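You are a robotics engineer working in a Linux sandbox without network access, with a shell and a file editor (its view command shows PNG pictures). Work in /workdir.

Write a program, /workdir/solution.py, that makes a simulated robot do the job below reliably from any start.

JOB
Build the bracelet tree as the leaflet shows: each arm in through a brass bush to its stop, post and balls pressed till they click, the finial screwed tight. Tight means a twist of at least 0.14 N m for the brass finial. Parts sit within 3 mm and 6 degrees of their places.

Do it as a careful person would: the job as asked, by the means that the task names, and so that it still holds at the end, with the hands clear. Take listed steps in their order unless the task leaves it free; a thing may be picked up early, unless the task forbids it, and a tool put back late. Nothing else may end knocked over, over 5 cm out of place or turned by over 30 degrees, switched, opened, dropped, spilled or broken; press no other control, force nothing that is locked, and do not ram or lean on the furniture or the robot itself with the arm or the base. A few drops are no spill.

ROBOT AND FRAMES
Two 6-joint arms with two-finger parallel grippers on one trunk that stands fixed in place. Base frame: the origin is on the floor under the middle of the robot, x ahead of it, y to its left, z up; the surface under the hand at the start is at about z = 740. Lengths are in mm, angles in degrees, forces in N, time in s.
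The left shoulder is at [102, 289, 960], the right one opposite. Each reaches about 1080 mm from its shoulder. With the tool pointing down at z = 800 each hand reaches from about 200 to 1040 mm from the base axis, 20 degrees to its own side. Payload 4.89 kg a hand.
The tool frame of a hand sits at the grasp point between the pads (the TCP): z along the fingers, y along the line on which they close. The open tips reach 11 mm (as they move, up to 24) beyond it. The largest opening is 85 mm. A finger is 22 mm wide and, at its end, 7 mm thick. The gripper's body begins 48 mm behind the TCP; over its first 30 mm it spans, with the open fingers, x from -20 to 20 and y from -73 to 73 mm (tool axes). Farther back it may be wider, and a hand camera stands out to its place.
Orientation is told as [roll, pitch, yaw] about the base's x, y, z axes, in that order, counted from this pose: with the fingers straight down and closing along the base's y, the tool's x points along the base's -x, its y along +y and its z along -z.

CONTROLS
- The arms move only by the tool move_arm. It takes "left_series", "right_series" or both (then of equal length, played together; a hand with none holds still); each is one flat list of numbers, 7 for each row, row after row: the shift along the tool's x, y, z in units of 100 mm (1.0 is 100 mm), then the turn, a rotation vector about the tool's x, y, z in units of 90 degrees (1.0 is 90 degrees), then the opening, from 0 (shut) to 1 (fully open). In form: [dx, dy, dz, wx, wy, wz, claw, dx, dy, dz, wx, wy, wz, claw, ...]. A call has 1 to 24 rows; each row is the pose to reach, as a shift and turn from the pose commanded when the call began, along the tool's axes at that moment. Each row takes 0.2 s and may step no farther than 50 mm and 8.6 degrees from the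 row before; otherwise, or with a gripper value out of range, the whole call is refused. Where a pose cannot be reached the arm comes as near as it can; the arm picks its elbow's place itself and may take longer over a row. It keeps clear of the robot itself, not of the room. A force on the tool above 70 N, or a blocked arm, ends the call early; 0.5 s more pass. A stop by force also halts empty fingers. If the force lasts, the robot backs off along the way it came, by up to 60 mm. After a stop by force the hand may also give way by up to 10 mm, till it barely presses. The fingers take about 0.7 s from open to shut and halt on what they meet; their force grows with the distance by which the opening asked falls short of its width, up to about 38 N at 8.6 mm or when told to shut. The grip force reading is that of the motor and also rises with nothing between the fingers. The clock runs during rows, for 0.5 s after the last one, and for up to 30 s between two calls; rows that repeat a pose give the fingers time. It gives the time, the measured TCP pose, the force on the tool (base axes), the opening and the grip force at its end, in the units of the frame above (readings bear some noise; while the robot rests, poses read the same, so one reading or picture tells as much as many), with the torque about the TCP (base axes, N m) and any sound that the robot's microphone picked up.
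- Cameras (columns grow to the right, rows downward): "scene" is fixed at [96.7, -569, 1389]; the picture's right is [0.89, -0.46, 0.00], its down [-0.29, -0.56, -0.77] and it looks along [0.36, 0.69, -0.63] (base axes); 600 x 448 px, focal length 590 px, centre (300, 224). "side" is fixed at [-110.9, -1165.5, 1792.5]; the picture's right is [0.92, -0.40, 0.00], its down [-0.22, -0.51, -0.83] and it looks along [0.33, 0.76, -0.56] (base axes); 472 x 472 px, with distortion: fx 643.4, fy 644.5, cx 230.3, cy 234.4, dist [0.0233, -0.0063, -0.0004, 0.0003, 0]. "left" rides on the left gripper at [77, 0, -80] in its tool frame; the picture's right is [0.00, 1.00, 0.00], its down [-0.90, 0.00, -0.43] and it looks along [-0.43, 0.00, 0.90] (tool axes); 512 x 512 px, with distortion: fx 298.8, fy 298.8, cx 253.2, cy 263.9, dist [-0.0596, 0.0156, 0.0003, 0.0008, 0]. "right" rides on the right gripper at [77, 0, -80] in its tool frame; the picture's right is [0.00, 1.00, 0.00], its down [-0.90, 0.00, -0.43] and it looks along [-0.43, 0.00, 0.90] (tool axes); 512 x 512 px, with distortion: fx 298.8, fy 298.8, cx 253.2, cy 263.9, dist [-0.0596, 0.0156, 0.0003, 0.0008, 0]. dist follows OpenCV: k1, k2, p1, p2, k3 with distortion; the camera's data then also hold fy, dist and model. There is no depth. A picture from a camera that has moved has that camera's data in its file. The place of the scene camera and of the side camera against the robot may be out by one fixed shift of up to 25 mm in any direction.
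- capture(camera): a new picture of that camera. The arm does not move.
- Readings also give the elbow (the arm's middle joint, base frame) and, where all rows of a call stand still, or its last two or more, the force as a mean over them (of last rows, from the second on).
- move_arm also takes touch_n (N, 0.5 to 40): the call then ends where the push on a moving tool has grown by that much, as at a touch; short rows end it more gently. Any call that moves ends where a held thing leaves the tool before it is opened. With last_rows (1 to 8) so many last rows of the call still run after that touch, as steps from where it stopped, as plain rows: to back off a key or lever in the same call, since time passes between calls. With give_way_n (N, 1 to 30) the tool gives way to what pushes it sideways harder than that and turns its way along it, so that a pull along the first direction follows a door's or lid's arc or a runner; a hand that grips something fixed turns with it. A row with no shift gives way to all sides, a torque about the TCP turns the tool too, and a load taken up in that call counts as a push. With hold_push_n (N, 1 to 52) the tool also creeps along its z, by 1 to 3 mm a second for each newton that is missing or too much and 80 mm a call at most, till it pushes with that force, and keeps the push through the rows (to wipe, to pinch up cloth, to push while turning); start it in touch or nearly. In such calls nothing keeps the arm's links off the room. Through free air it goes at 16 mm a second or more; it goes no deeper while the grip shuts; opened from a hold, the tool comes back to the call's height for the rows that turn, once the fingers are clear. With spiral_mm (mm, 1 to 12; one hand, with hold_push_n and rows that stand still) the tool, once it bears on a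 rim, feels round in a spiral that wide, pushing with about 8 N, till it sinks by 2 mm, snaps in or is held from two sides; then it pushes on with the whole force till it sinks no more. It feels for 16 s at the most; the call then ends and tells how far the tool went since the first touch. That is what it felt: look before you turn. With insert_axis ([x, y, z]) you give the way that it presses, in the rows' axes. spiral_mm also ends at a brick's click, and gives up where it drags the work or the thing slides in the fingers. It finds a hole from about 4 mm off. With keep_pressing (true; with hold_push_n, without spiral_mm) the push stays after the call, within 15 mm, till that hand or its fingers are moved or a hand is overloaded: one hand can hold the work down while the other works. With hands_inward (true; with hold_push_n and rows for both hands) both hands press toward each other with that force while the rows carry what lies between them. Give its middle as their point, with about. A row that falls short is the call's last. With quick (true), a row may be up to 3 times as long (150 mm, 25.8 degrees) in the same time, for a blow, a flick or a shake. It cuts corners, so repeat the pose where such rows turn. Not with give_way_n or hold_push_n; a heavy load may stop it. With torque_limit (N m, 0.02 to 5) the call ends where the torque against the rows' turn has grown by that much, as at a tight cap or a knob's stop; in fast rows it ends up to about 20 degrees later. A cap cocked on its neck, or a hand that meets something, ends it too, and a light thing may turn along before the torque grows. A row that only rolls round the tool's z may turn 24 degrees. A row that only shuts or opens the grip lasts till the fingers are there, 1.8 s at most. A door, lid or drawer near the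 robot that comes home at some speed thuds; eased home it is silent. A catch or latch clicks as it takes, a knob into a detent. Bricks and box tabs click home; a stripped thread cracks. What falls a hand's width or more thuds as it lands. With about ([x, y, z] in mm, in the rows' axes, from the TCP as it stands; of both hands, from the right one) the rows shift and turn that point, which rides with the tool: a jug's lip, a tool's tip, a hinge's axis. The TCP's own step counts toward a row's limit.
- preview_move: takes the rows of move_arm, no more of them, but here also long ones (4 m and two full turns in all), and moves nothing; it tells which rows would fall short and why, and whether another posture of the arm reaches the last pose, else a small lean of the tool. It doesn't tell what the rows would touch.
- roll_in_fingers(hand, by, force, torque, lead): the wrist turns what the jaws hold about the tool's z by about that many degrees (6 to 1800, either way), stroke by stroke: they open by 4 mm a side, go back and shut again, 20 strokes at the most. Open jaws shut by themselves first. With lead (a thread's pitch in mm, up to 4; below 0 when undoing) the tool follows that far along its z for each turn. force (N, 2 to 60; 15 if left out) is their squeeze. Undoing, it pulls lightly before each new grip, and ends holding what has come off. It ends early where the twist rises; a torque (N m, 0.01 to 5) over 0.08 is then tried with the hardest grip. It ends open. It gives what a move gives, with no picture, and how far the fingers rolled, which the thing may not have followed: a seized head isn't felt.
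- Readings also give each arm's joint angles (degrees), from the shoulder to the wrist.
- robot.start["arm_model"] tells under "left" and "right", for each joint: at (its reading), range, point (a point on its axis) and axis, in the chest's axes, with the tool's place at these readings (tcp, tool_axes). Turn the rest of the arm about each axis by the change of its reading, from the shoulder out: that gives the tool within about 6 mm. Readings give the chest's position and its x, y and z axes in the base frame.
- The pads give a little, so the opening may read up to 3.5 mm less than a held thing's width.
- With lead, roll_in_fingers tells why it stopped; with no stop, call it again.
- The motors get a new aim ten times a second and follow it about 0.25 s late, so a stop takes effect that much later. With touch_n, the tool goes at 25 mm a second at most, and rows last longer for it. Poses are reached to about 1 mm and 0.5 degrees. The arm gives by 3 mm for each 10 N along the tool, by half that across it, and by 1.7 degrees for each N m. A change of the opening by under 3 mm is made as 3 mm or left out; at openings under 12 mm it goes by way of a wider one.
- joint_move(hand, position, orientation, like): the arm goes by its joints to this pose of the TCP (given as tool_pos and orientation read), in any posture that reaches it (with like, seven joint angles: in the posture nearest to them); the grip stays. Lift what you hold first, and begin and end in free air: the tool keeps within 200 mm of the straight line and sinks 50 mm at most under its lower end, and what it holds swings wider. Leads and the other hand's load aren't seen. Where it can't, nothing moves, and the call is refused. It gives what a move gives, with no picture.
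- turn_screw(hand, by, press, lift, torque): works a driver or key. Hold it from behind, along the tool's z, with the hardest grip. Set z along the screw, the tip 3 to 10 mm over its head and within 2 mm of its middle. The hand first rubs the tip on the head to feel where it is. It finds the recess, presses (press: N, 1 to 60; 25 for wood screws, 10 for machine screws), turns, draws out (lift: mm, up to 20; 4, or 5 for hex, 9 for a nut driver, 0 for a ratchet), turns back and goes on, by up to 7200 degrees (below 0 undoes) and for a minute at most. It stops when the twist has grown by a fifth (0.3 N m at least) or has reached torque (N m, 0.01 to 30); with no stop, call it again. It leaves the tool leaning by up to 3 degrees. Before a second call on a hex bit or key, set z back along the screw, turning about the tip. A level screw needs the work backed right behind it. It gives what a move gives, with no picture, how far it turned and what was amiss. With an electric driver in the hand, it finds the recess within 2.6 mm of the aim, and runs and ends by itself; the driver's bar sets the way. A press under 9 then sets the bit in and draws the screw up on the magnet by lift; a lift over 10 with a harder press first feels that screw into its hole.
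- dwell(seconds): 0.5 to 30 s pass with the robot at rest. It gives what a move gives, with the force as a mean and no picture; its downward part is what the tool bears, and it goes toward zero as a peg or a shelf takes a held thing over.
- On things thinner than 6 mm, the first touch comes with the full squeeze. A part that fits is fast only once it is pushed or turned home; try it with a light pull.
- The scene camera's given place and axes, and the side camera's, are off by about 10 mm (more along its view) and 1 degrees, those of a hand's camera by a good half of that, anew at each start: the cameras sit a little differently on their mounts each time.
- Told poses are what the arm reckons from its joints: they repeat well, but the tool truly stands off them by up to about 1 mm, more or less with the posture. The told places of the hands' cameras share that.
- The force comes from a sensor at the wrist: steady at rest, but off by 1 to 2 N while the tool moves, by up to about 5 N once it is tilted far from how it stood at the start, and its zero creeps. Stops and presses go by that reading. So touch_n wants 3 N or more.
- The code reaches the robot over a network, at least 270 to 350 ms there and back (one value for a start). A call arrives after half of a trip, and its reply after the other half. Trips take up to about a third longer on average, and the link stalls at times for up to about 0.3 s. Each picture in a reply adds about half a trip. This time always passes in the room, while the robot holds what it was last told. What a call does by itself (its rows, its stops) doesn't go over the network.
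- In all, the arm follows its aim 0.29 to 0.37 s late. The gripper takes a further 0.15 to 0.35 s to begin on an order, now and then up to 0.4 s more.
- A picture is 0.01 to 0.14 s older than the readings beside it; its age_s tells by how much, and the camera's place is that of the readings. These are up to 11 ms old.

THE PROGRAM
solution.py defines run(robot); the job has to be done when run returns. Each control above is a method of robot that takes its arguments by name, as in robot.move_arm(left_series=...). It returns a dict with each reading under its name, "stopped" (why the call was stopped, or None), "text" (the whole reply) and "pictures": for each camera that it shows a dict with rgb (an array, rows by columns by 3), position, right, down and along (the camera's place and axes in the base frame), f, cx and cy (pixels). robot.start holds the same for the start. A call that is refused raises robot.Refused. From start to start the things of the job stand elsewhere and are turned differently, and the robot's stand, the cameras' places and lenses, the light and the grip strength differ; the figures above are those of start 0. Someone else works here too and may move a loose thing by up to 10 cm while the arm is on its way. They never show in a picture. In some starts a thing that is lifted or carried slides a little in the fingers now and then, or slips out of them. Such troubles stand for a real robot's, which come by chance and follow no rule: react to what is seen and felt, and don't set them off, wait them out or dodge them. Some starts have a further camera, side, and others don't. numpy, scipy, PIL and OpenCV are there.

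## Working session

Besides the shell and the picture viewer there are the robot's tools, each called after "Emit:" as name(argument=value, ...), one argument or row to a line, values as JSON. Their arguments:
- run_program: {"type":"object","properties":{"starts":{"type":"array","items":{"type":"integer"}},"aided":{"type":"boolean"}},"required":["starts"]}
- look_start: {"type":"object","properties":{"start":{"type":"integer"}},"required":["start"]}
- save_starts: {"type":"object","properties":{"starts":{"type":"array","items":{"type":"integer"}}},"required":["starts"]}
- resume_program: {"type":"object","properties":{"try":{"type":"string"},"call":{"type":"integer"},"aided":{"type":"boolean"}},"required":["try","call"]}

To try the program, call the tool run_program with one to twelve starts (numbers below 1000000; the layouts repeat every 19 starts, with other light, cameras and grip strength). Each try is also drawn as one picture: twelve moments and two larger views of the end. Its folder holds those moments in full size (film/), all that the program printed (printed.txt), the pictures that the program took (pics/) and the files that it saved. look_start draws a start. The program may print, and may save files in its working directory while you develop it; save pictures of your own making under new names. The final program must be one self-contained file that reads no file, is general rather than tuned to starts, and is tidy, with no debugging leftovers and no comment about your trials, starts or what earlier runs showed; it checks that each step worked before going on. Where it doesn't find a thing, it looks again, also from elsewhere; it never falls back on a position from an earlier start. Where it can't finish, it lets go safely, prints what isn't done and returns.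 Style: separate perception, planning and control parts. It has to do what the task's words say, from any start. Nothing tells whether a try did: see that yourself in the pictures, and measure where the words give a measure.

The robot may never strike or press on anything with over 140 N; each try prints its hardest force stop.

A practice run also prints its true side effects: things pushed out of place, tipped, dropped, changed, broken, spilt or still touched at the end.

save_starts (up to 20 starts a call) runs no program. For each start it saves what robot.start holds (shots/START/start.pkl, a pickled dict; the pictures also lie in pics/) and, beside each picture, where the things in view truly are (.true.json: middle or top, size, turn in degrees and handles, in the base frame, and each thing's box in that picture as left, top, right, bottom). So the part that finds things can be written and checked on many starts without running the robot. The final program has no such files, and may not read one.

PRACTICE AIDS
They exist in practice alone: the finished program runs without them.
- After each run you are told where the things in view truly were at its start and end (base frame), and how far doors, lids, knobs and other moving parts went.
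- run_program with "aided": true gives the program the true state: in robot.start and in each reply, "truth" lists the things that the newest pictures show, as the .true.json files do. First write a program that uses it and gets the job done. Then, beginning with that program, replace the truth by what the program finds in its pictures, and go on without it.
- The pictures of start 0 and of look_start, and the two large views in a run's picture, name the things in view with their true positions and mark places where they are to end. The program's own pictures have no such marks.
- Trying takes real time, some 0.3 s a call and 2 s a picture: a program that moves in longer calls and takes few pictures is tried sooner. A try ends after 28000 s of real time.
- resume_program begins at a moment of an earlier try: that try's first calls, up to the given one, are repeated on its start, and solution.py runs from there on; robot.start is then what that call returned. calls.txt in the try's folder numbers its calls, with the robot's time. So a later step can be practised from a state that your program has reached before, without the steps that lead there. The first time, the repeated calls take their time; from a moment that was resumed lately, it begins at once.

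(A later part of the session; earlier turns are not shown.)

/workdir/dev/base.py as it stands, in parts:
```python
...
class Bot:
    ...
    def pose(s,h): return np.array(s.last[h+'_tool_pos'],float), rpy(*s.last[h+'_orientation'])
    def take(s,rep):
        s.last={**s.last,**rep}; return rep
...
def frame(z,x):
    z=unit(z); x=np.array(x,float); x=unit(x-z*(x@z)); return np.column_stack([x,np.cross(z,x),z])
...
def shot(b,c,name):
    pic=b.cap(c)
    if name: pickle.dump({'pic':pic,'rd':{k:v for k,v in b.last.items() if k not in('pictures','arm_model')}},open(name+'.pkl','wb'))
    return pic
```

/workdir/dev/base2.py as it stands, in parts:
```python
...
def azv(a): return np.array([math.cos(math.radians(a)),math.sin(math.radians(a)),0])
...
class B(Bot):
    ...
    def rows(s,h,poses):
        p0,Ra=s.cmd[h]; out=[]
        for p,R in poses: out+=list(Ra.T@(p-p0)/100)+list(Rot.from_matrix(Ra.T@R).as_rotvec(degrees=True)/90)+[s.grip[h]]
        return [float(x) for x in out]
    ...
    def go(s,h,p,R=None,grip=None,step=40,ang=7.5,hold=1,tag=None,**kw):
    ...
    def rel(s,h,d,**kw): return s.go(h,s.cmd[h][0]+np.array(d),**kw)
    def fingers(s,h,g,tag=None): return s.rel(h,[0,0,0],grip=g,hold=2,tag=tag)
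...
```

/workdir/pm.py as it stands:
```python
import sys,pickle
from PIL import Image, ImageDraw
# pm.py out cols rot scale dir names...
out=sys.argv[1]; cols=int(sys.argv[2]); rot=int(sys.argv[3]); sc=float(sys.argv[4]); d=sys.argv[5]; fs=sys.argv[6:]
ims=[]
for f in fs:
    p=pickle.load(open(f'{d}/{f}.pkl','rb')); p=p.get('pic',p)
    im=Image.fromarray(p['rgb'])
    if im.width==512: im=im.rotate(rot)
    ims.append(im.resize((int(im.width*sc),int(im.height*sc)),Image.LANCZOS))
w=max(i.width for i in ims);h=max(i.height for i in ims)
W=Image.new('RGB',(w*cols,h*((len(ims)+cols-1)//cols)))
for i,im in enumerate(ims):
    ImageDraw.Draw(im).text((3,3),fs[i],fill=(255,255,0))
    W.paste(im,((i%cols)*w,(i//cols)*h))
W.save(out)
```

```bash
cd /workdir && grep -v "'centre': \[3[678]" $(ls -d runs/* | tail -1)/printed.txt | cut -c1-230
```

```text
[unload] right t=48.2 p=[557.9 105.1 873.2] e=[  0.1   0.  -11. ] r=[-0.05  0.3   0.1 ] F=[ 0.1  0.6 -1.3] M=[-0.06 -0.25 -0.15] o=30.1 g=37.3   
[open] right t=50.2 p=[557.9 105.2 873.3] e=[0.  0.1 0.1] r=[-0.17  0.58  0.03] F=[-0.1  0.7 -1. ] M=[-0.07  0.01 -0.09] o=55.5 g=0.2   
[back] right t=52.0 p=[474.3  90.4 958.1] e=[0.64 0.43 0.79] r=[-0.17  0.58  0.03] F=[ 0.3  0.7 -1.6] M=[-0.05  0.   -0.11] o=55.5 g=0.1   
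[above] right t=54.0 p=[380.4 162.5 867.6] e=[-0.11 -0.18  2.1 ] r=[-0.41  0.26 -0.18] F=[-0.4  0.5 -1.1] M=[-0.01 -0.02 -0.12] o=63.5 g=0.0   
[at] right t=57.2 p=[379.3 162.7 767.4] e=[-1.21  0.02  1.9 ] r=[-0.41  0.26 -0.18] F=[-0.5  0.8 -1.2] M=[-0.03 -0.04 -0.13] o=63.5 g=0.0   
[shut] right t=60.3 p=[379.3 162.5 767.6] e=[-1.21 -0.18  2.1 ] r=[-0.29  0.53 -0.17] F=[-0.6  0.6 -1.1] M=[-0.04 -0.06 -0.12] o=45.9 g=37.6   
[lift] right t=62.1 p=[379.3 162.3 796.9] e=[-1.21 -0.38  1.4 ] r=[-0.33  0.62 -0.17] F=[-0.2  0.7 -2.7] M=[-0.01 -0.02 -0.15] o=45.9 g=37.6   
[over] right t=67.6 p=[ 563.   106.8 1085.6] e=[1.89 1.02 0.1 ] r=[-0.32  0.55  0.19] F=[-0.5  1.  -1.9] M=[-0.13  0.02 -0.13] o=45.9 g=37.6   
[over] right t=69.6 p=[ 563.   107.  1052.9] e=[1.89 1.22 0.4 ] r=[-0.32  0.55  0.19] F=[-0.3  1.1 -1.7] M=[-0.12  0.06 -0.14] o=45.9 g=37.9   
     {'name': 'square collar', 'centre': [571.0, 108.0, 1033.0], 'yaw': -80.0, 'tilt': 0, 'foot_top_z': [1025.0, 1042.0]}
     {'name': 'tree post', 'centre': [568.0, 107.0, 893.0], 'yaw': -80.0, 'tilt': 0, 'foot_top_z': [752.0, 1034.0]}
[down0] right t=71.9 p=[ 562.9  107.  1052.6] e=[1.79 1.22 3.1 ] r=[-0.37  0.44  0.22] F=[-0.1  1.1  2.7] M=[-0.18  0.03 -0.13] o=45.9 g=37.6   
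[down1] right t=73.3 p=[ 562.8  107.  1052.6] e=[1.69 1.22 6.1 ] r=[-0.42  0.33  0.15] F=[0.5 1.  8.5] M=[-0.27  0.04 -0.11] o=45.9 g=37.3   
[down2] right t=74.7 p=[ 563.2  106.9 1051.2] e=[2.09 1.12 7.7 ] r=[-0.1   0.18  0.23] F=[ 2.5  1.5 11.2] M=[-0.15  0.03 -0.11] o=45.9 g=37.6   
[down3] right t=76.1 p=[ 563.4  107.  1050.4] e=[2.29 1.22 9.9 ] r=[ 0.03 -0.2   0.1 ] F=[ 5.1  1.  16.4] M=[-0.14 -0.01 -0.11] o=45.9 g=37.3   
[down4] right t=77.5 p=[ 561.8  107.2 1040. ] e=[0.69 1.42 2.5 ] r=[-0.12  0.28  0.03] F=[-1.8 -0.5  2.5] M=[-0.04 -0.04 -0.12] o=45.9 g=37.4   
[down5] right t=78.9 p=[ 561.   106.6 1039.7] e=[-0.11  0.82  5.2 ] r=[0.05 0.11 0.07] F=[-2.9 -0.7  7.8] M=[-0.05 -0.01 -0.06] o=45.9 g=37.8   
[slide0] right t=80.3 p=[ 562.8  107.2 1036. ] e=[ 1.69  1.42 39.5 ] r=[-0.17  0.17 -0.04] F=[-0.6 -0.3 -8. ] M=[ 0.01 -0.15 -0.02] o=45.9 g=37.2 stopped in row 2 (right hand): the force on the tool changed by as much as was asked
[slide1] right t=81.9 p=[ 563.2  106.8 1033.4] e=[ 0.4 -0.4 35.4] r=[0.19 0.14 0.11] F=[ 0.1  0.3 -7.8] M=[ 0.04 -0.04 -0.05] o=45.9 g=37.3 stopped in row 2 (right hand): the force on the tool changed by as much as was asked; the 
[slide2] right t=83.5 p=[ 562.   106.8 1033.2] e=[-1.2  0.  37.8] r=[ 0.1  -0.18 -0.03] F=[-1.8  0.  -2.3] M=[-0.02  0.03 -0.07] o=45.9 g=37.3 stopped in row 2 (right hand): the force on the tool changed by as much as was asked; t
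[slide3] right t=86.2 p=[561.1 106.4 995.2] e=[-0.9 -0.4  0. ] r=[-0.49  0.32 -0.02] F=[-2.3 -0.1 -0.3] M=[-0.09  0.06 -0.12] o=45.9 g=37.4   
[slide4] right t=88.9 p=[561.  105.9 958.3] e=[-1.  -0.9  1.1] r=[-0.4   0.23 -0.05] F=[-3.   0.5  2.3] M=[-0.06  0.06 -0.08] o=45.9 g=37.5   
[slide5] right t=91.6 p=[560.9 106.1 918.9] e=[-1.1 -0.7 -0.3] r=[-0.42  0.33 -0.05] F=[-2.9  1.4 -0.3] M=[-0.07  0.05 -0.1 ] o=45.9 g=37.2   
     {'name': 'square collar', 'centre': [569.0, 108.0, 901.0], 'yaw': -80.0, 'tilt': 5, 'foot_top_z': [891.0, 911.0]}
     {'name': 'tree post', 'centre': [569.0, 107.0, 893.0], 'yaw': -80.0, 'tilt': 0, 'foot_top_z': [752.0, 1034.0]}
[land] right t=93.7 p=[561.  105.7 916.3] e=[-1.  -1.1 17.1] r=[-0.49  0.32 -0.02] F=[-1.9 -0.4 -2.3] M=[-0.02  0.05 -0.05] o=45.9 g=37.8 stopped in row 4 (right hand): the force on the tool changed by as much as was asked; the co
[open] right t=95.9 p=[562.1 106.  917.4] e=[1.1 0.3 1.1] r=[0.07 0.01 0.07] F=[-0.5  0.5 -1.3] M=[-0.04 -0.05 -0.12] o=63.9 g=0.1   
[back] right t=97.9 p=[ 479.2   91.8 1002.6] e=[1.1  0.31 0.71] r=[ 0.09 -0.09 -0.03] F=[ 0.2  0.3 -0.7] M=[-0.03  0.06 -0.07] o=63.9 g=0.0   
     {'name': 'weighted tree foot', 'centre': [569.0, 107.0, 755.0], 'yaw': 10.0, 'tilt': 0, 'foot_top_z': [740.0, 770.0]}
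     {'name': 'square collar', 'centre': [569.0, 107.0, 778.0], 'yaw': -81.0, 'tilt': 0, 'foot_top_z': [770.0, 786.0]}
     {'name': 'tree post', 'centre': [569.0, 107.0, 893.0], 'yaw': -80.0, 'tilt': 0, 'foot_top_z': [752.0, 1034.0]}
[above] left t=103.6 p=[347.7 341.2 930.7] e=[15.11 45.35 48.7 ] r=[-3.17  7.19  6.62] F=[ 2.6 -1.6  0.3] M=[0.18 0.34 0.08] o=27.9 g=0.0   
[at] left t=106.0 p=[347.8 341.3 930.7] e=[ 15.21  45.45 148.7 ] r=[-3.25  7.19  6.57] F=[ 2.6 -1.7  0.2] M=[0.19 0.33 0.08] o=27.9 g=0.0   
[shut] left t=108.4 p=[347.8 341.3 930.7] e=[ 15.21  45.45 148.7 ] r=[-3.25  7.19  6.57] F=[ 2.6 -1.6  0.1] M=[0.18 0.34 0.08] o=0.0 g=30.0   
[lift] left t=110.2 p=[350.9 343.2 960. ] e=[ 18.31  47.35 148.  ] r=[-3.25  7.19  6.57] F=[ 2.  -1.4 -1.6] M=[0.18 0.14 0.06] o=0.0 g=30.9   
[before] left t=115.9 p=[558.5 359.7 978.3] e=[ 22.28  72.48 121.3 ] r=[-3.09  7.27  6.39] F=[-0.1  1.1 -1.6] M=[-0.27 -0.02 -0.01] o=0.0 g=30.5   
[before] left t=117.9 p=[569.9 322.3 979.3] e=[ 26.91  73.49 122.3 ] r=[-3.1   7.27  6.49] F=[-0.6  1.5 -1.4] M=[-0.31 -0.07 -0.01] o=0.0 g=30.2   
[in0] left t=120.3 p=[570.5 319.5 979.6] e=[ 26.98  73.64 122.6 ] r=[-3.2   7.24  6.49] F=[-0.3  1.9 -1.1] M=[-0.32 -0.03 -0.02] o=0.0 g=30.7   
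[in1] left t=121.7 p=[571.1 316.7 979.4] e=[ 27.06  73.8  122.4 ] r=[-3.2   7.24  6.49] F=[-0.2  1.9 -1.4] M=[-0.34 -0.02 -0.01] o=0.0 g=30.8   
[in2] left t=123.1 p=[572.4 314.3 979.1] e=[ 27.84  74.35 122.1 ] r=[-3.2   7.24  6.49] F=[-0.6  1.8 -0.6] M=[-0.27 -0.07  0.02] o=0.0 g=30.3   
[in3] left t=124.5 p=[573.3 310.5 979.9] e=[ 28.22  73.51 122.9 ] r=[-3.1   7.27  6.49] F=[-0.5  1.7 -1. ] M=[-0.29 -0.07 -0.01] o=0.0 g=30.2   
[in4] left t=125.9 p=[574.1 308.  979.9] e=[ 28.5   73.96 122.9 ] r=[-3.2   7.24  6.49] F=[-0.8  1.9 -1.1] M=[-0.31 -0.1   0.01] o=0.0 g=31.4   
[in5] left t=127.3 p=[575.  305.  979.9] e=[ 28.88  73.91 122.9 ] r=[-3.2   7.24  6.49] F=[-1.8  1.6 -1.9] M=[-0.32 -0.22  0.1 ] o=0.0 g=30.1   
[in6] left t=128.7 p=[575.8 302.5 979.8] e=[ 29.16  74.37 122.8 ] r=[-3.2   7.24  6.49] F=[-1.6  0.9 -1.5] M=[-0.21 -0.19  0.09] o=0.0 g=30.2   
[in0] left t=130.9 p=[581.  284.5 980.6] e=[ 31.06  75.08 123.6 ] r=[-3.1   7.27  6.49] F=[-0.7  1.1 -1.5] M=[-0.27 -0.09 -0.01] o=0.0 g=30.8   
[in1] left t=133.1 p=[586.5 265.6 981. ] e=[ 33.26  74.89 124.  ] r=[-3.1   7.27  6.49] F=[-0.6  1.8 -1. ] M=[-0.3  -0.05  0.02] o=0.0 g=30.0   
[in2] left t=135.2 p=[591.7 247.9 981. ] e=[ 35.16  75.9  124.  ] r=[-3.1   7.27  6.49] F=[-0.8  2.  -1.4] M=[-0.36 -0.11  0.  ] o=0.0 g=30.0   
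[in3] left t=137.4 p=[597.3 230.1 982. ] e=[ 37.46  76.81 125.  ] r=[-3.2   7.24  6.49] F=[-0.4  2.  -1.3] M=[-0.35 -0.05 -0.01] o=0.0 g=30.4   
[end0] left t=138.8 p=[597.9 227.8 982.1] e=[ 37.71  76.48 125.1 ] r=[-3.2   7.24  6.49] F=[-0.9  1.6 -1.4] M=[-0.32 -0.12  0.04] o=0.0 g=30.4   
[end1] left t=140.2 p=[598.7 225.4 982.1] e=[ 38.17  76.05 125.1 ] r=[-3.1   7.27  6.49] F=[-0.2  1.  -1.3] M=[-0.22 -0.04 -0.01] o=0.0 g=30.8   
[end2] left t=141.6 p=[599.1 224.3 981.9] e=[ 38.22  76.92 124.9 ] r=[-3.2   7.24  6.49] F=[-0.3  1.3 -1.5] M=[-0.28 -0.05 -0.01] o=0.0 g=30.6   
[end3] left t=143.0 p=[599.8 221.7 981.7] e=[ 38.57  76.29 124.7 ] r=[-3.2   7.24  6.49] F=[-0.7  1.7 -1.7] M=[-0.34 -0.08  0.  ] o=0.0 g=30.4   
[end4] left t=144.4 p=[600.1 220.2 981.9] e=[ 38.52  76.76 124.9 ] r=[-3.2   7.24  6.49] F=[-0.3  2.  -1.8] M=[-0.38 -0.05 -0.03] o=0.0 g=30.6   
[end5] left t=145.8 p=[600.9 218.2 981.9] e=[ 38.98  76.73 124.9 ] r=[-3.2   7.24  6.49] F=[-0.6  1.5 -1.6] M=[-0.31 -0.08  0.01] o=0.0 g=30.9   
     {'name': 'weighted tree foot', 'centre': [569.0, 107.0, 755.0], 'yaw': 10.0, 'tilt': 0, 'foot_top_z': [740.0, 770.0]}
[pull0] left t=147.7 p=[599.8 220.5 982.1] e=[ 38.4   76.08 125.1 ] r=[-3.2   7.24  6.49] F=[-0.5  1.1 -1.2] M=[-0.23 -0.07  0.  ] o=0.0 g=30.5   
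[pull1] left t=149.1 p=[599.1 223.3 982. ] e=[ 38.22  75.92 125.  ] r=[-3.2   7.24  6.49] F=[-1.1  0.6 -1.3] M=[-0.16 -0.15  0.05] o=0.0 g=30.1   
[pull2] left t=150.5 p=[598.3 226.3 982.1] e=[ 37.94  75.97 125.1 ] r=[-3.2   7.24  6.49] F=[-0.4  0.8 -1.3] M=[-0.2  -0.08 -0.01] o=0.0 g=31.0   
[pull3] left t=151.9 p=[597.3 228.9 981.9] e=[ 37.46  75.61 124.9 ] r=[-3.2   7.24  6.49] F=[-1.2  0.9 -1.2] M=[-0.19 -0.15  0.05] o=0.0 g=30.3   
[pull4] left t=153.2 p=[596.3 232.3 982.1] e=[ 36.98  76.06 125.1 ] r=[-3.2   7.24  6.49] F=[-0.5  0.9 -0.8] M=[-0.18 -0.08  0.  ] o=0.0 g=30.9   
[pull5] left t=154.6 p=[595.6 235.2 982.3] e=[ 36.8   76.01 125.3 ] r=[-3.2   7.24  6.49] F=[-0.8  0.6 -1.1] M=[-0.15 -0.11  0.04] o=0.0 g=30.6   
[pull6] left t=156.0 p=[594.8 237.9 982.1] e=[ 36.52  75.75 125.1 ] r=[-3.2   7.24  6.49] F=[-0.3  1.  -1.4] M=[-0.23 -0.06 -0.02] o=0.0 g=30.2   
[pull7] left t=157.4 p=[593.9 240.5 982. ] e=[ 36.15  75.4  125.  ] r=[-3.2   7.24  6.49] F=[-0.8  0.2 -1.3] M=[-0.15 -0.09  0.01] o=0.0 g=31.1   
     {'name': 'weighted tree foot', 'centre': [569.0, 107.0, 755.0], 'yaw': 10.0, 'tilt': 0, 'foot_top_z': [740.0, 770.0]}
[push0] left t=159.3 p=[594.7 237.8 982. ] e=[ 36.42  75.65 125.  ] r=[-3.1   7.27  6.49] F=[-1.2  0.5 -1.1] M=[-0.15 -0.13  0.03] o=0.0 g=30.6   
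[push1] left t=160.7 p=[595.5 235.1 981.9] e=[ 36.7   75.91 124.9 ] r=[-3.2   7.24  6.49] F=[-0.9  1.2 -0.9] M=[-0.22 -0.11  0.04] o=0.0 g=30.7   
[push2] left t=162.1 p=[596.5 232.5 981.9] e=[ 37.18  76.26 124.9 ] r=[-3.2   7.24  6.49] F=[-1.4  1.3 -1.9] M=[-0.32 -0.16  0.07] o=0.0 g=30.3   
[push3] left t=163.4 p=[597.3 229.8 982. ] e=[ 37.46  76.51 125.  ] r=[-3.2   7.24  6.49] F=[-1.3  0.8 -1.7] M=[-0.23 -0.15  0.05] o=0.0 g=30.9   
[push4] left t=164.8 p=[598.1 227.  981.7] e=[ 37.74  76.67 124.7 ] r=[-3.2   7.24  6.49] F=[-0.6  1.2 -2.6] M=[-0.35 -0.07 -0.01] o=0.0 g=30.4   
[push5] left t=166.2 p=[599.2 223.2 982. ] e=[ 38.32  75.82 125.  ] r=[-3.1   7.27  6.49] F=[-0.5  1.7 -0.7] M=[-0.27 -0.05 -0.01] o=0.0 g=31.1   
[push6] left t=167.6 p=[600.  220.7 981.9] e=[ 38.6   76.28 124.9 ] r=[-3.2   7.24  6.49] F=[-1.7  1.7 -1. ] M=[-0.29 -0.2   0.08] o=0.0 g=31.1   
[push7] left t=169.0 p=[601.1 218.2 982. ] e=[ 39.18  76.73 125.  ] r=[-3.2   7.24  6.49] F=[-1.8  1.5 -1.8] M=[-0.33 -0.22  0.11] o=0.0 g=30.5   
[ease] left t=170.4 p=[598.8 222.7 982. ] e=[ 37.75  76.31 125.  ] r=[-3.2   7.24  6.49] F=[-0.2  0.5 -1.3] M=[-0.17 -0.04 -0.02] o=0.0 g=30.1   
[open] left t=172.6 p=[598.9 222.7 982. ] e=[ 37.85  76.31 125.  ] r=[-3.2   7.24  6.49] F=[-0.3  0.4 -1.3] M=[-0.16 -0.05 -0.01] o=34.1 g=0.1   
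[back] left t=174.2 p=[ 595.3  268.6 1047.7] e=[ 41.81  79.3  123.61] r=[-3.2   7.24  6.49] F=[-0.8  1.1 -1.5] M=[-0.26 -0.1   0.01] o=34.1 g=0.1   
     {'name': 'weighted tree foot', 'centre': [569.0, 107.0, 755.0], 'yaw': 10.0, 'tilt': 0, 'foot_top_z': [740.0, 770.0]}
     {'name': 'tree post', 'centre': [569.0, 107.0, 893.0], 'yaw': -80.0, 'tilt': 0, 'foot_top_z': [752.0, 1034.0]}
[above] left t=179.3 p=[ 360.   388.9 1027.4] e=[ 24.41  51.15 145.4 ] r=[-3.19  7.42  5.58] F=[ 2.4 -1.2 -0.1] M=[0.16 0.29 0.04] o=27.9 g=0.0   
Traceback (most recent call last):
  File "solution.py", line 25, in run
    b.go(h,g+Z*100,R,grip=.33,tag='above'); b.go(h,g+Z*25,R); b.go(h,g,R,step=8,tag='at'); shot(b,h,f'a0{k}')
                                                              ~~~~^^^^^^^^^^^^^^^^^^^^^^^
  File "<string>", line 35, in go
  File "<string>", line 27, in path
TypeError: 'NoneType' object is not subscriptable
```

```bash
cd /workdir && awk '$2>96 && $2<104' runs/005_start0/calls.txt; cat >> dev/base2.py <<'E'
def tilt(az,th):
    s,c=math.sin(math.radians(th)),math.cos(math.radians(th)); z=azv(az)*s-Z*c
    return frame(z,-azv(az)*c-Z*s)
def brief(s,h,tag,rep,want=None):
    p,R=s.pose(h); w=want or s.cmd[h]
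    f=lambda v,n=1:' '.join(f'{x:.{n}f}' for x in v)
    print(f"[{tag}] {h[0]} p {f(p)} e {f(p-w[0])} r {f(Rot.from_matrix(R@w[1].T).as_rotvec(degrees=True))} F {f(s.last[h+'_ft_force'])} o {s.last[h+'_opening']}",(rep['stopped'] or '')[:50],rep.get('heard',''))
B.show=brief
def things(s,c='scene',names=None,name=None,zmin=0):
    shot(s,c,name); T=s.last.get('truth'); T=T['things'] if isinstance(T,dict) else T
    print('   ',[(t['name'][-6:],[int(x) for x in t['centre']],int(t['yaw']),t['tilt']) for t in T or [] if any(n in t['name'] for n in names) and (t['centre'][2]>770 or 'foot' in t['name'])])
B.things=things
E
cat > dev/e5.py <<'E'
exec(open('/workdir/dev/base2.py').read())
def run(robot):
    b=B(robot); h='left'; F=np.array([568.6,107,770.]); W=['cross','foot']
    r=robot.preview_move(left_series=b.rows(h,[(np.array([333,296,882.]),tilt(-4,33))])); print(r)
    for k,(c,hz) in enumerate([([369,293.3,765],70),([372,335.2,765],150),([375,377,765],230)]):
        u=azv(-4); R=tilt(-4,0); g=np.array(c)-27.2*u+Z*14
        b.go(h,g+Z*100,R,grip=.33); b.go(h,g+Z*25,R); b.go(h,g,R,step=8,tag='at'); shot(b,h,f'a0{k}')
        b.fingers(h,0,'shut'); b.rel(h,Z*30,step=10); shot(b,h,f'a1{k}');b.rel(h,Z*(100+hz))
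        u=azv(-80); R=tilt(-80,0); g=F+Z*hz+u*(-6.5-27.2)+Z*14
        b.go(h,g-u*140,R); b.go(h,g-u*101,R,step=10,tag='before'); shot(b,h,f'a2{k}'); b.things('scene',W,f'a2s{k}')
        for i in range(3): b.rel(h,u*6,step=3,tag=f'in{i}')
        for i in range(2): b.rel(h,u*19,step=4,tag=f'in{i}')
        b.fingers(h,.35); b.things('scene',W)
        R=tilt(-80,40); g=F+Z*hz+u*(-6.5-42)+Z*11
        b.go(h,g-u*45,R); b.fingers(h,0,'shut')
        for i in range(2): b.rel(h,u*20,step=4,tag=f'in{i}')
        for i in range(4): b.rel(h,u*2.5,tag=f'end{i}')
        b.things('scene',W,f'a3s{k}')
        if k==0:
            for i in range(4): b.rel(h,-u*5,tag=f'pull{i}')
            b.things('scene',W)
            b.rel(h,u*20,step=3,tag='push')
        b.rel(h,-u*4,tag='ease')
        b.fingers(h,.4); b.rel(h,-b.cmd[h][1][:,2]*80); b.things('scene',W,f'a4s{k}')
        b.rel(h,[0,120,60])
E
cp dev/e5.py solution.py
```

```text
61 97.9 s move_arm
62 98.2 s capture
63 101.2 s move_arm
64 103.6 s move_arm
```

Emit:
resume_program(
  try="005_start0",
  call=63,
  aided=true,
)

```text
start 0: the program ran to its end; ended at 280 s after 106 calls; force stops 0; side effects: none; picture: runs/006_start0/film.png
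truly, at the start (base frame, mm): weighted tree foot middle [568.0, 107.0, 755.0], turned 10.0 degrees; square collar middle [387.0, 165.0, 748.0], turned -68.0 degrees; cross arm middle [381.0, 460.0, 765.0], turned -94.0 degrees; cross arm middle [378.0, 418.0, 765.0], turned -94.0 degrees; cross arm middle [375.0, 377.0, 765.0], turned -94.0 degrees; cross arm middle [372.0, 336.0, 765.0], turned -94.0 degrees; cross arm middle [369.0, 293.0, 765.0], turned -94.0 degrees; tree post middle [355.0, -37.0, 755.0], turned -93.0 degrees; end ball middle [259.0, -121.0, 758.0], turned -99.0 degrees; end ball middle [249.0, -180.0, 758.0], turned -99.0 degrees; end ball middle [323.0, -131.0, 758.0], turned -99.0 degrees; end ball middle [313.0, -191.0, 758.0], turned -99.0 degrees; end ball middle [387.0, -142.0, 758.0], turned -99.0 degrees; brass finial middle [377.0, -201.0, 765.0], turned -99.0 degrees; arm rest board middle [381.0, 377.0, 752.0], turned -94.0 degrees; leaflet middle [767.0, 174.0, 873.0], turned -90.0 degrees
truly, at the end (base frame, mm): weighted tree foot middle [570.0, 104.0, 755.0], turned 10.0 degrees; square collar middle [569.0, 104.0, 778.0], turned -80.0 degrees; cross arm middle [381.0, 460.0, 765.0], turned -94.0 degrees; cross arm middle [378.0, 418.0, 765.0], turned -94.0 degrees; cross arm middle [567.0, 121.0, 999.0], turned -169.0 degrees; cross arm middle [566.0, 121.0, 919.0], turned -169.0 degrees; cross arm middle [567.0, 117.0, 840.0], turned -169.0 degrees; tree post middle [570.0, 104.0, 893.0], turned -80.0 degrees; end ball middle [259.0, -121.0, 758.0], turned -99.0 degrees; end ball middle [249.0, -180.0, 758.0], turned -99.0 degrees; end ball middle [323.0, -131.0, 758.0], turned -99.0 degrees; end ball middle [313.0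, -191.0, 758.0], turned -99.0 degrees; end ball middle [387.0, -142.0, 758.0], turned -99.0 degrees; brass finial middle [377.0, -201.0, 765.0], turned -99.0 degrees; knob board middle [318.0, -161.0, 747.0], turned -99.0 degrees; blue plug middle [444.0, -382.0, 747.0], turned -90.0 degrees
16.4 21.3 o 13.9  
[end2] l p 560.8 157.8 940.6 e 0.2 5.5 9.6 r -0.3 -0.6 0.3 F -3.2 16.0 21.4 o 13.9  
[end3] l p 561.2 155.0 940.0 e 0.2 5.2 9.0 r -0.4 -0.6 0.3 F -3.2 16.1 21.9 o 13.9  
    [('e foot', [571, 104, 762], 10, 7), ('ss arm', [568, 116, 928], -170, 94), ('ss arm', [571, 100, 847], -171, 94)]
[ease] l p 560.9 157.4 938.2 e 0.5 3.6 7.2 r -0.6 -0.6 0.2 F -2.8 12.4 16.7 o 13.9  
    [('e foot', [570, 105, 755], 10, 0), ('ss arm', [567, 119, 919], -170, 87), ('ss arm', [568, 113, 840], -169, 87)]
[at] l p 347.6 378.8 778.7 e -0.3 -0.1 -0.3 r 0.0 0.0 0.0 F -0.3 -0.6 0.8 o 28.5  
[shut] l p 347.6 378.8 778.7 e -0.3 -0.1 -0.3 r 0.0 0.0 -0.0 F -0.6 -0.6 0.8 o 13.6  
[before] l p 544.8 239.7 1013.3 e -0.4 0.0 -0.7 r 0.2 0.1 -0.1 F 1.0 -0.9 0.6 o 13.6  
    [('e foot', [570, 105, 755], 10, 0), ('ss arm', [549, 213, 1000], -170, 90), ('ss arm', [567, 119, 919], -170, 87), ('ss arm', [568, 113, 840], -169, 87)]
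[in0] l p 545.7 233.6 1013.2 e -0.6 -0.1 -0.8 r 0.2 0.1 -0.1 F 0.4 0.0 0.5 o 13.6  
[in1] l p 546.9 227.7 1013.3 e -0.4 -0.1 -0.7 r 0.2 0.1 -0.1 F -0.5 -0.4 0.5 o 13.6  
[in2] l p 547.9 222.5 1013.6 e -0.4 0.6 -0.4 r 0.2 0.1 0.0 F 0.9 1.6 0.3 o 13.6  
[in0] l p 551.7 203.8 1013.7 e 0.1 0.6 -0.3 r 0.2 0.1 0.1 F 1.1 0.6 0.7 o 13.6  
[in1] l p 555.1 184.8 1013.7 e 0.2 0.3 -0.3 r 0.2 0.1 0.1 F 1.5 0.4 0.3 o 13.6  
    [('e foot', [570, 105, 755], 10, 0), ('ss arm', [561, 158, 998], -170, 87), ('ss arm', [567, 119, 919], -170, 87), ('ss arm', [568, 113, 840], -169, 87)]
[shut] l p 552.4 199.7 1011.5 e 0.0 0.6 0.5 r 0.2 -0.0 0.3 F -0.6 0.4 -1.4 o 13.9  
[in0] l p 556.3 184.4 1019.1 e 0.5 5.0 8.1 r 0.2 -0.5 0.2 F -2.2 12.4 18.5 o 13.9  
[in1] l p 559.6 164.6 1021.1 e 0.3 4.9 10.1 r -0.4 -0.8 0.3 F -3.4 12.1 22.7 o 13.9  
[end0] l p 560.3 162.5 1021.0 e 0.6 5.3 10.0 r -0.4 -0.8 0.3 F -2.8 12.7 23.2 o 13.9  
[end1] l p 560.6 159.7 1021.5 e 0.4 4.9 10.5 r -0.5 -0.9 0.3 F -2.7 13.0 23.7 o 13.9  
[end2] l p 560.9 156.5 1019.8 e 0.3 4.2 8.8 r -0.1 -0.6 0.3 F -2.5 11.2 19.5 o 13.6  
[end3] l p 561.4 154.4 1019.9 e 0.4 4.6 8.9 r -0.1 -0.7 0.4 F -3.3 12.3 21.7 o 13.6  
    [('e foot', [570, 102, 764], 10, 8), ('ss arm', [569, 117, 1011], -169, 96), ('ss arm', [573, 92, 928], -169, 96), ('ss arm', [571, 97, 849], -168, 96)]
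[ease] l p 560.7 157.1 1018.6 e 0.3 3.3 7.6 r -0.3 -0.6 0.4 F -3.0 10.0 16.5 o 13.6  
    [('e foot', [570, 104, 755], 10, 0), ('ss arm', [567, 121, 999], -169, 88), ('ss arm', [566, 121, 919], -169, 87), ('ss arm', [567, 117, 840], -169, 88)]
```

```bash
cd /workdir && head -42 $(ls -d runs/* | tail -1)/printed.txt | cut -c1-400
```

```text
{'stopped': None, 'text': "left hand would fall short: row 1 (row 1: the arm would meet the robot's body; short by 67.0 mm and 8.0 degrees; another posture of the arm reaches the last pose)", 'left hand would fall short': "row 1 (row 1: the arm would meet the robot's body; short by 67.0 mm and 8.0 degrees; another posture of the arm reaches the last pose)", 'truth': [{'name': 'weighted tree foot',
[at] l p 341.3 295.1 779.2 e -0.6 -0.1 0.2 r 0.1 -0.1 0.0 F 0.5 -0.3 0.2 o 27.9  
[shut] l p 341.3 295.1 779.4 e -0.6 -0.1 0.4 r 0.1 -0.1 0.0 F 0.8 -0.2 0.5 o 13.6  
[before] l p 544.7 239.9 853.7 e -0.5 0.2 -0.3 r 0.0 -0.2 -0.0 F 1.3 0.8 0.2 o 13.6  
    [('e foot', [569, 107, 755], 10, 0), ('ss arm', [549, 213, 839], -170, 90)]
[in0] l p 546.4 234.1 853.6 e 0.1 0.4 -0.4 r 0.0 -0.2 -0.0 F -0.1 0.1 0.6 o 13.6  
[in1] l p 546.8 228.4 854.7 e -0.5 0.6 0.7 r 0.0 -0.2 0.0 F 1.4 1.0 -0.3 o 13.6  
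[in2] l p 547.9 222.2 854.3 e -0.4 0.3 0.3 r 0.0 -0.2 0.0 F 1.2 -0.3 0.6 o 13.6  
[in0] l p 551.1 203.2 854.2 e -0.5 -0.0 0.2 r 0.0 -0.2 0.0 F 0.6 -0.3 0.0 o 13.6  
[in1] l p 554.6 184.5 854.2 e -0.3 -0.0 0.2 r 0.0 -0.2 0.0 F 0.8 0.2 -0.1 o 13.6  
    [('e foot', [569, 107, 755], 10, 0), ('ss arm', [560, 158, 838], -171, 87)]
[shut] l p 552.4 199.3 850.9 e 0.0 0.2 -0.1 r 0.0 -0.1 0.2 F -0.7 0.7 -1.2 o 13.9  
[in0] l p 555.7 180.5 851.9 e -0.1 1.1 0.9 r 0.0 -0.2 0.2 F -1.6 5.9 1.7 o 13.9  
[in1] l p 559.6 160.6 852.3 e 0.3 0.9 1.3 r 0.0 -0.1 0.1 F -1.0 4.8 2.0 o 13.9  
[end0] l p 559.5 157.3 852.6 e -0.2 0.1 1.6 r -0.1 -0.1 0.2 F 0.0 4.3 2.3 o 13.9  
[end1] l p 559.8 156.9 852.3 e -0.4 2.1 1.3 r 0.0 -0.1 0.2 F -0.1 7.5 4.8 o 13.9  
[end2] l p 560.4 153.9 852.5 e -0.2 1.6 1.5 r -0.1 -0.1 0.2 F -2.0 7.5 4.8 o 13.9  
[end3] l p 560.5 153.7 852.5 e -0.5 3.9 1.5 r 0.1 0.0 0.2 F -2.8 12.3 4.5 o 13.9  
    [('e foot', [569, 106, 755], 10, 0), ('ss arm', [568, 112, 840], -170, 87)]
[pull0] l p 560.5 153.9 852.4 e 0.3 -0.9 1.4 r -0.1 -0.1 0.1 F 1.0 -1.1 4.3 o 13.9  
[pull1] l p 559.7 156.6 852.4 e 0.4 -3.1 1.4 r -0.5 -0.2 0.0 F 1.3 -6.3 4.3 o 13.9  
[pull2] l p 558.7 162.3 852.1 e 0.3 -2.3 1.1 r -0.5 -0.2 0.0 F 1.2 -6.0 3.3 o 13.9  
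[pull3] l p 558.1 167.5 851.8 e 0.5 -2.0 0.8 r -0.3 -0.2 0.1 F 1.5 -5.0 1.9 o 13.9  
    [('e foot', [569, 106, 755], 10, 0), ('ss arm', [566, 126, 839], -170, 87)]
[push] l p 560.6 153.3 852.7 e -0.4 3.5 1.7 r 0.1 -0.1 0.3 F -1.0 12.3 5.2 o 13.9  
[ease] l p 560.6 153.4 852.6 e 0.2 -0.4 1.6 r -0.1 -0.2 0.1 F 2.4 1.4 4.9 o 13.9  
    [('e foot', [569, 106, 755], 10, 0), ('ss arm', [568, 112, 840], -170, 87)]
[at] l p 344.7 336.9 779.3 e -0.2 -0.2 0.3 r 0.1 0.1 -0.1 F 0.7 -0.3 0.9 o 28.5  
[shut] l p 344.7 336.9 779.3 e -0.2 -0.2 0.3 r 0.1 -0.0 -0.1 F 0.9 -0.2 0.7 o 13.6  
[before] l p 544.7 239.4 934.0 e -0.5 -0.3 0.0 r 0.1 0.2 0.0 F 0.8 -0.3 0.1 o 13.6  
    [('e foot', [569, 106, 755], 10, 0), ('ss arm', [549, 213, 920], -170, 90), ('ss arm', [568, 112, 840], -170, 87)]
[in0] l p 546.0 233.9 933.8 e -0.3 0.2 -0.2 r 0.1 0.2 0.0 F 0.6 0.0 0.4 o 13.6  
[in1] l p 547.3 227.8 934.0 e 0.0 -0.0 0.0 r 0.1 0.2 0.0 F 0.9 -0.7 0.1 o 13.6  
[in2] l p 548.4 221.7 933.7 e 0.1 -0.2 -0.3 r -0.0 0.2 0.1 F 0.1 0.2 0.9 o 13.6  
[in0] l p 551.3 202.8 933.4 e -0.3 -0.4 -0.6 r -0.0 0.2 0.1 F 0.6 -0.4 0.7 o 13.6  
[in1] l p 555.2 184.5 933.6 e 0.3 -0.0 -0.4 r 0.1 0.2 0.0 F 0.7 -0.7 1.1 o 13.6  
    [('e foot', [569, 106, 755], 10, 0), ('ss arm', [559, 158, 918], -169, 87), ('ss arm', [568, 112, 840], -170, 87)]
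[shut] l p 552.6 199.5 930.7 e 0.2 0.4 -0.3 r 0.0 0.0 0.1 F -1.2 0.9 -1.3 o 13.9  
[in0] l p 555.5 180.3 931.3 e -0.3 0.9 0.3 r 0.0 -0.0 0.2 F -1.0 4.8 1.0 o 13.9  
[in1] l p 560.4 165.7 940.2 e 1.1 6.0 9.2 r -0.1 -0.6 0.3 F -2.7 16.5 19.1 o 13.9  
[end0] l p 560.5 162.6 940.5 e 0.8 5.4 9.5 r -0.2 -0.7 0.3 F -3.3 16.9 20.0 o 13.9  
[end1] l p 560.6 160.2 940.0 e 0.4 5.4 9.0 r -0.3 -0.6 0.3 F -2.9 16.4 21.3 o 13.9  
```

```bash
cd /workdir && cat > dev/e6.py <<'E'
exec(open('/workdir/dev/base2.py').read())
def both(b,dl,dr,n=1,tag=None,**kw):
    P={h:[(b.cmd[h][0]+np.array(d)*min(1,(i+1)/n),b.cmd[h][1]) for i in range(n+1)] for h,d in(('left',dl),('right',dr))}
    r=b.take(b.r.move_arm(left_series=b.rows('left',P['left']),right_series=b.rows('right',P['right']),**kw))
    for h in P: b.cmd[h]=P[h][-1]
    print(tag,'L',b.pose('left')[0],b.last['left_ft_force'],'R',b.pose('right')[0],b.last['right_ft_force'],r['stopped'] or '',r.get('heard',''))
def run(robot):
    b=B(robot); F=np.array([569.6,104.2,770.]); W=['cross','foot','ball']; u=azv(-79.5)
    for k,(c,hz,out,off) in enumerate([([387,-142,757],230,10.5,[0,0,0]),([323,-131,757],150,10.5,[1.5,0,0])]):
        h='right'; R=tilt(0,-45); bt=np.array([-5.7,0,18.7]); g=np.array(c)-R@bt
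        b.go(h,g+Z*100,R,grip=.5); b.go(h,g+Z*25,R); b.go(h,g,R,step=8,tag='at'); shot(b,h,f'b0{k}')
        b.fingers(h,0,'shut'); b.rel(h,Z*20,step=5,tag='lift'); shot(b,h,f'b1{k}'); b.rel(h,Z*200)
        h='left'; R=tilt(-79.5,55); K=F+Z*hz-u*(83.5+out)-Z*4; g=K-R@[0,0,12]
        b.go(h,g-R[:,2]*60,R,grip=.5); b.go(h,g,R,step=10); shot(b,h,f'k0{k}'); b.fingers(h,0,'knob'); 
        b.rel(h,Z*3.5+u*out,step=3,tag='seat'); shot(b,h,f'k1{k}')
        h='right'; R=tilt(100.5,45); g=F+Z*(hz-.5)+u*83.5-R@bt+off
        b.go(h,g+u*70+[-30,0,0],R); shot(b,h,f'b2{k}'); b.go(h,g+u*30+[0,0,-30],R); shot(b,h,f'b3{k}'); b.go(h,g+u*13,R,step=10,tag='before'); b.things('scene',W,f's{k}'); shot(b,h,f'b4{k}')
        for i in range(6): both(b,[0,0,0],-u*2,tag=f'in{i}')
        for i in range(7): both(b,u*1.5,-u*1.5,tag=f'pr{i}')
        b.things('scene',W)
        both(b,-u*10.5,u*9.5,n=4,tag='ease')
        b.fingers('right',.5); b.rel('right',u*60); b.fingers('left',.5); b.rel('left',-u*80); b.things('scene',W,f't{k}')
        b.rel('right',u*80+[-100,0,0])
E
cp dev/e6.py solution.py; tail -1 runs/006_start0/calls.txt
```

```text
169 279.5 s move_arm
```

Emit:
resume_program(
  try="006_start0",
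  call=169,
  aided=true,
)

```text
start 0: the program ran to its end; ended at 410 s after 84 calls; force stops 0; side effects: none; picture: runs/007_start0/film.png
truly, at the start (base frame, mm): weighted tree foot middle [568.0, 107.0, 755.0], turned 10.0 degrees; square collar middle [387.0, 165.0, 748.0], turned -68.0 degrees; cross arm middle [381.0, 460.0, 765.0], turned -94.0 degrees; cross arm middle [378.0, 418.0, 765.0], turned -94.0 degrees; cross arm middle [375.0, 377.0, 765.0], turned -94.0 degrees; cross arm middle [372.0, 336.0, 765.0], turned -94.0 degrees; cross arm middle [369.0, 293.0, 765.0], turned -94.0 degrees; tree post middle [355.0, -37.0, 755.0], turned -93.0 degrees; end ball middle [259.0, -121.0, 758.0], turned -99.0 degrees; end ball middle [249.0, -180.0, 758.0], turned -99.0 degrees; end ball middle [323.0, -131.0, 758.0], turned -99.0 degrees; end ball middle [313.0, -191.0, 758.0], turned -99.0 degrees; end ball middle [387.0, -142.0, 758.0], turned -99.0 degrees; brass finial middle [377.0, -201.0, 765.0], turned -99.0 degrees; arm rest board middle [381.0, 377.0, 752.0], turned -94.0 degrees; leaflet middle [767.0, 174.0, 873.0], turned -90.0 degrees
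truly, at the end (base frame, mm): weighted tree foot middle [570.0, 103.0, 755.0], turned 9.0 degrees; square collar middle [570.0, 103.0, 778.0], turned -81.0 degrees; cross arm middle [381.0, 460.0, 765.0], turned -94.0 degrees; cross arm middle [378.0, 418.0, 765.0], turned -94.0 degrees; cross arm middle [568.0, 116.0, 999.0], turned -171.0 degrees; cross arm middle [569.0, 112.0, 920.0], turned -170.0 degrees; cross arm middle [568.0, 116.0, 839.0], turned -170.0 degrees; tree post middle [570.0, 103.0, 893.0], turned -81.0 degrees; end ball middle [259.0, -121.0, 758.0], turned -99.0 degrees; end ball middle [249.0, -180.0, 758.0], turned -99.0 degrees; end ball middle [634.0, -60.0, 750.0], turned 18.0 degrees; end ball middle [313.0, -191.0, 758.0], turned -99.0 degrees; end ball middle [582.0, 28.0, 999.0], turned 9.0 degrees; brass finial middle [377.0, -201.0, 765.0], turned -99.0 degrees; arm rest board middle [381.0, 377.0, 752.0], turned -94.0 degrees; leaflet middle [767.0, 174.0, 873.0], turned -90.0 degrees
'ss arm', [566, 121, 919], -169, 87), ('ss arm', [567, 117, 839], -169, 87), ('d ball', [584, 27, 1000], 11, 90)]
[at] r p 331.8 -131.3 774.4 e -0.4 -0.3 0.1 r -0.3 -0.1 -0.0 F -0.5 -0.2 2.8 o 42.8  
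[shut] r p 331.8 -131.2 774.6 e -0.4 -0.2 0.3 r -0.3 -0.1 -0.0 F -0.4 0.0 2.8 o 23.2  
[lift] r p 332.2 -131.4 793.5 e 0.0 -0.4 -0.8 r -0.3 -0.1 -0.0 F -0.6 0.1 2.2 o 23.2  
[knob] l p 550.7 206.9 923.5 e 0.0 0.6 0.6 r 0.2 -0.2 -0.1 F -0.9 1.4 -2.2 o 22.9  
[seat] l p 552.3 196.7 926.4 e -0.3 0.7 0.0 r 0.4 -0.2 0.0 F -1.0 2.5 -2.7 o 22.9  
[before] r p 592.7 -8.3 927.7 e 0.9 -0.7 -1.0 r 0.0 -0.0 -0.1 F -1.6 0.7 -0.2 o 23.2  
    [('e foot', [570, 104, 755], 10, 0), ('ss arm', [567, 115, 1000], -169, 90), ('ss arm', [568, 111, 920], -170, 89), ('ss arm', [567, 117, 839], -169, 87), ('d ball', [589, 8, 919], 11, 90), ('d ball', [584, 27, 1000], 11, 90)]
in0 L [552.3 196.6 926.5] [-0.8, 2.2, -2.6] R [592.3  -6.8 927.7] [-1.3, 0.6, -0.5]  
in1 L [552.3 196.6 926.5] [-0.7, 2.4, -2.8] R [591.5  -4.6 927.5] [-1.7, 0.6, -0.1]  
in2 L [552.3 196.6 926.5] [-0.9, 2.0, -2.8] R [591.7  -2.8 927.4] [-1.7, 0.6, 0.1]  
in3 L [552.1 197.3 926.8] [-1.0, 4.5, -3.0] R [591.2  -1.6 927.6] [-0.7, -2.3, -0.1]  
in4 L [552.2 197.9 926.8] [-1.7, 7.4, -2.8] R [591.2  -0.7 927.6] [0.1, -5.1, 0.0]  
in5 L [552.2 199.1 926.9] [-1.5, 9.4, -2.6] R [591.6   0.2 927.8] [-0.7, -7.1, 0.1]  
pr0 L [552.4 199.  927.2] [-3.0, 12.8, -2.8] R [591.7   0.2 928. ] [0.3, -11.0, 0.4]  
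pr1 L [552.8 198.3 926.8] [-4.0, 15.2, -3.4] R [591.9   1.2 927.5] [1.2, -13.9, -1.6]  
pr2 L [552.9 197.6 926.5] [-4.2, 17.8, -5.3] R [591.5   2.4 926.9] [1.8, -15.2, -3.7]  
pr3 L [553.5 196.2 926.3] [-4.7, 19.3, -4.8] R [591.2   3.1 926.6] [1.7, -15.8, -3.3]  
pr4 L [553.7 193.8 927.3] [-3.4, 16.2, -2.9] R [590.1   7.1 927.4] [0.5, -10.7, -0.8]  
pr5 L [553.7 193.8 927.3] [-3.8, 19.5, -3.4] R [590.2   7.1 927.5] [1.0, -14.3, -2.4]  
pr6 L [553.9 193.7 927.6] [-5.0, 23.5, -2.8] R [590.5   7.1 927.4] [1.9, -18.1, -0.9]  
    [('e foot', [570, 104, 755], 10, 0), ('ss arm', [567, 115, 1000], -170, 90), ('ss arm', [569, 109, 921], -170, 90), ('ss arm', [568, 116, 840], -169, 87), ('d ball', [589, 17, 918], 37, 109), ('d ball', [583, 28, 999], 10, 90)]
ease L [553.2 196.  926.7] [0.9, 0.4, -2.5] R [590.1   5.1 927.2] [-1.1, 1.1, -0.5]  
    [('e foot', [570, 103, 755], 9, 0), ('ss arm', [568, 116, 999], -171, 90), ('ss arm', [569, 112, 920], -170, 88), ('ss arm', [568, 116, 839], -170, 87), ('d ball', [582, 28, 999], 9, 90)]
```

```bash
cd /workdir && D=$(ls -d runs/* | tail -1); head -24 $D/printed.txt | cut -c1-250; python3 pm.py v/a.png 4 180 0.75 $D b00 b10 k00 k10 b20 b30 b40 s0
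```

```text
[at] r p 396.4 -142.9 773.9 e 0.2 -0.9 -0.4 r -0.2 -0.1 -0.1 F -0.5 0.4 1.9 o 41.9  
[shut] r p 396.5 -142.9 774.0 e 0.3 -0.9 -0.3 r -0.2 -0.1 -0.1 F -0.5 0.4 2.0 o 23.2  
[lift] r p 396.4 -142.7 793.8 e 0.2 -0.7 -0.5 r -0.2 -0.1 -0.1 F -0.5 -0.1 1.6 o 23.2  
[knob] l p 550.2 206.7 1002.5 e -0.5 0.4 -0.4 r 0.3 -0.2 -0.1 F -1.0 2.1 -2.0 o 22.0  
[seat] l p 552.4 196.1 1005.8 e -0.2 0.1 -0.6 r 0.3 -0.2 -0.1 F -1.0 1.4 -2.5 o 22.0  
[before] r p 591.1 -8.0 1007.5 e 0.8 -0.4 -1.2 r -0.2 0.2 -0.1 F -2.1 0.7 -0.4 o 23.2  
    [('e foot', [570, 104, 755], 10, 0), ('ss arm', [569, 110, 1000], -169, 90), ('ss arm', [566, 121, 919], -169, 87), ('ss arm', [567, 117, 840], -169, 88), ('d ball', [588, 7, 998], 10, 90)]
in0 L [ 552.4  196.1 1005.8] [-1.8, 1.6, -2.8] R [ 590.8   -6.9 1007.6] [-1.3, 0.4, -0.5]  
in1 L [ 552.4  196.1 1005.8] [-1.6, 1.5, -2.5] R [ 590.6   -4.6 1007.6] [-2.0, 0.7, -0.2]  
in2 L [ 552.4  196.1 1005.8] [-1.5, 1.6, -2.4] R [ 590.2   -2.5 1007.6] [-1.7, 0.8, -0.1]  
in3 L [ 552.4  196.3 1005.8] [-1.7, 2.2, -2.6] R [ 589.6   -1.1 1007.8] [-1.7, -0.1, 0.1]  
in4 L [ 552.4  196.3 1006. ] [-1.7, 2.2, -2.1] R [ 589.8    0.9 1007.9] [-2.0, 0.2, 0.8]  
in5 L [ 552.4  196.2 1005.9] [-1.8, 1.7, -2.0] R [ 588.6    3.3 1008. ] [-1.9, 0.5, 0.6]  
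pr0 L [ 552.7  195.5 1006.1] [-2.3, 3.9, -1.9] R [ 588.3    4.6 1008.1] [-1.8, 0.8, 0.3]  
pr1 L [ 552.5  195.1 1006.2] [-2.6, 7.4, -2.6] R [ 588.7    5.2 1008. ] [-1.2, -3.2, -0.1]  
pr2 L [ 553.   194.9 1006.5] [-3.9, 11.7, -2.8] R [ 588.9    5.1 1008. ] [-0.1, -8.0, 0.1]  
pr3 L [ 552.6  194.7 1006.7] [-3.9, 14.5, -3.5] R [ 588.9    5.1 1008.1] [0.0, -11.1, -0.3]  
pr4 L [ 553.3  193.7 1007.4] [-4.7, 18.5, -2.9] R [ 589.     5.3 1008.4] [1.0, -14.6, -0.6]  snap
pr5 L [ 553.2  193.6 1007. ] [-5.3, 19.3, -2.4] R [ 589.6    6.4 1008.4] [0.8, -16.4, -0.5]  
pr6 L [ 554.   191.3 1007.2] [-5.3, 20.2, -2.3] R [ 588.7    7.4 1008.4] [1.8, -17.9, -1.0]  
    [('e foot', [570, 104, 755], 10, 0), ('ss arm', [569, 110, 1000], -170, 91), ('ss arm', [566, 121, 919], -169, 87), ('ss arm', [567, 117, 839], -169, 87), ('d ball', [585, 23, 999], 11, 91)]
ease L [ 552.5  192.8 1006.4] [1.0, -9.8, -2.0] R [ 587.6    8.7 1008.1] [-3.2, 11.7, 0.4]  
    [('e foot', [570, 104, 755], 10, 0), ('ss arm', [568, 115, 1000], -169, 90), ('ss arm', [566, 121, 919], -169, 87), ('ss arm', [567, 117, 839], -169, 87), ('d ball', [584, 27, 1000], 11, 90)]
[at] r p 331.8 -131.3 774.4 e -0.4 -0.3 0.1 r -0.3 -0.1 -0.0 F -0.5 -0.2 2.8 o 42.8  
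```

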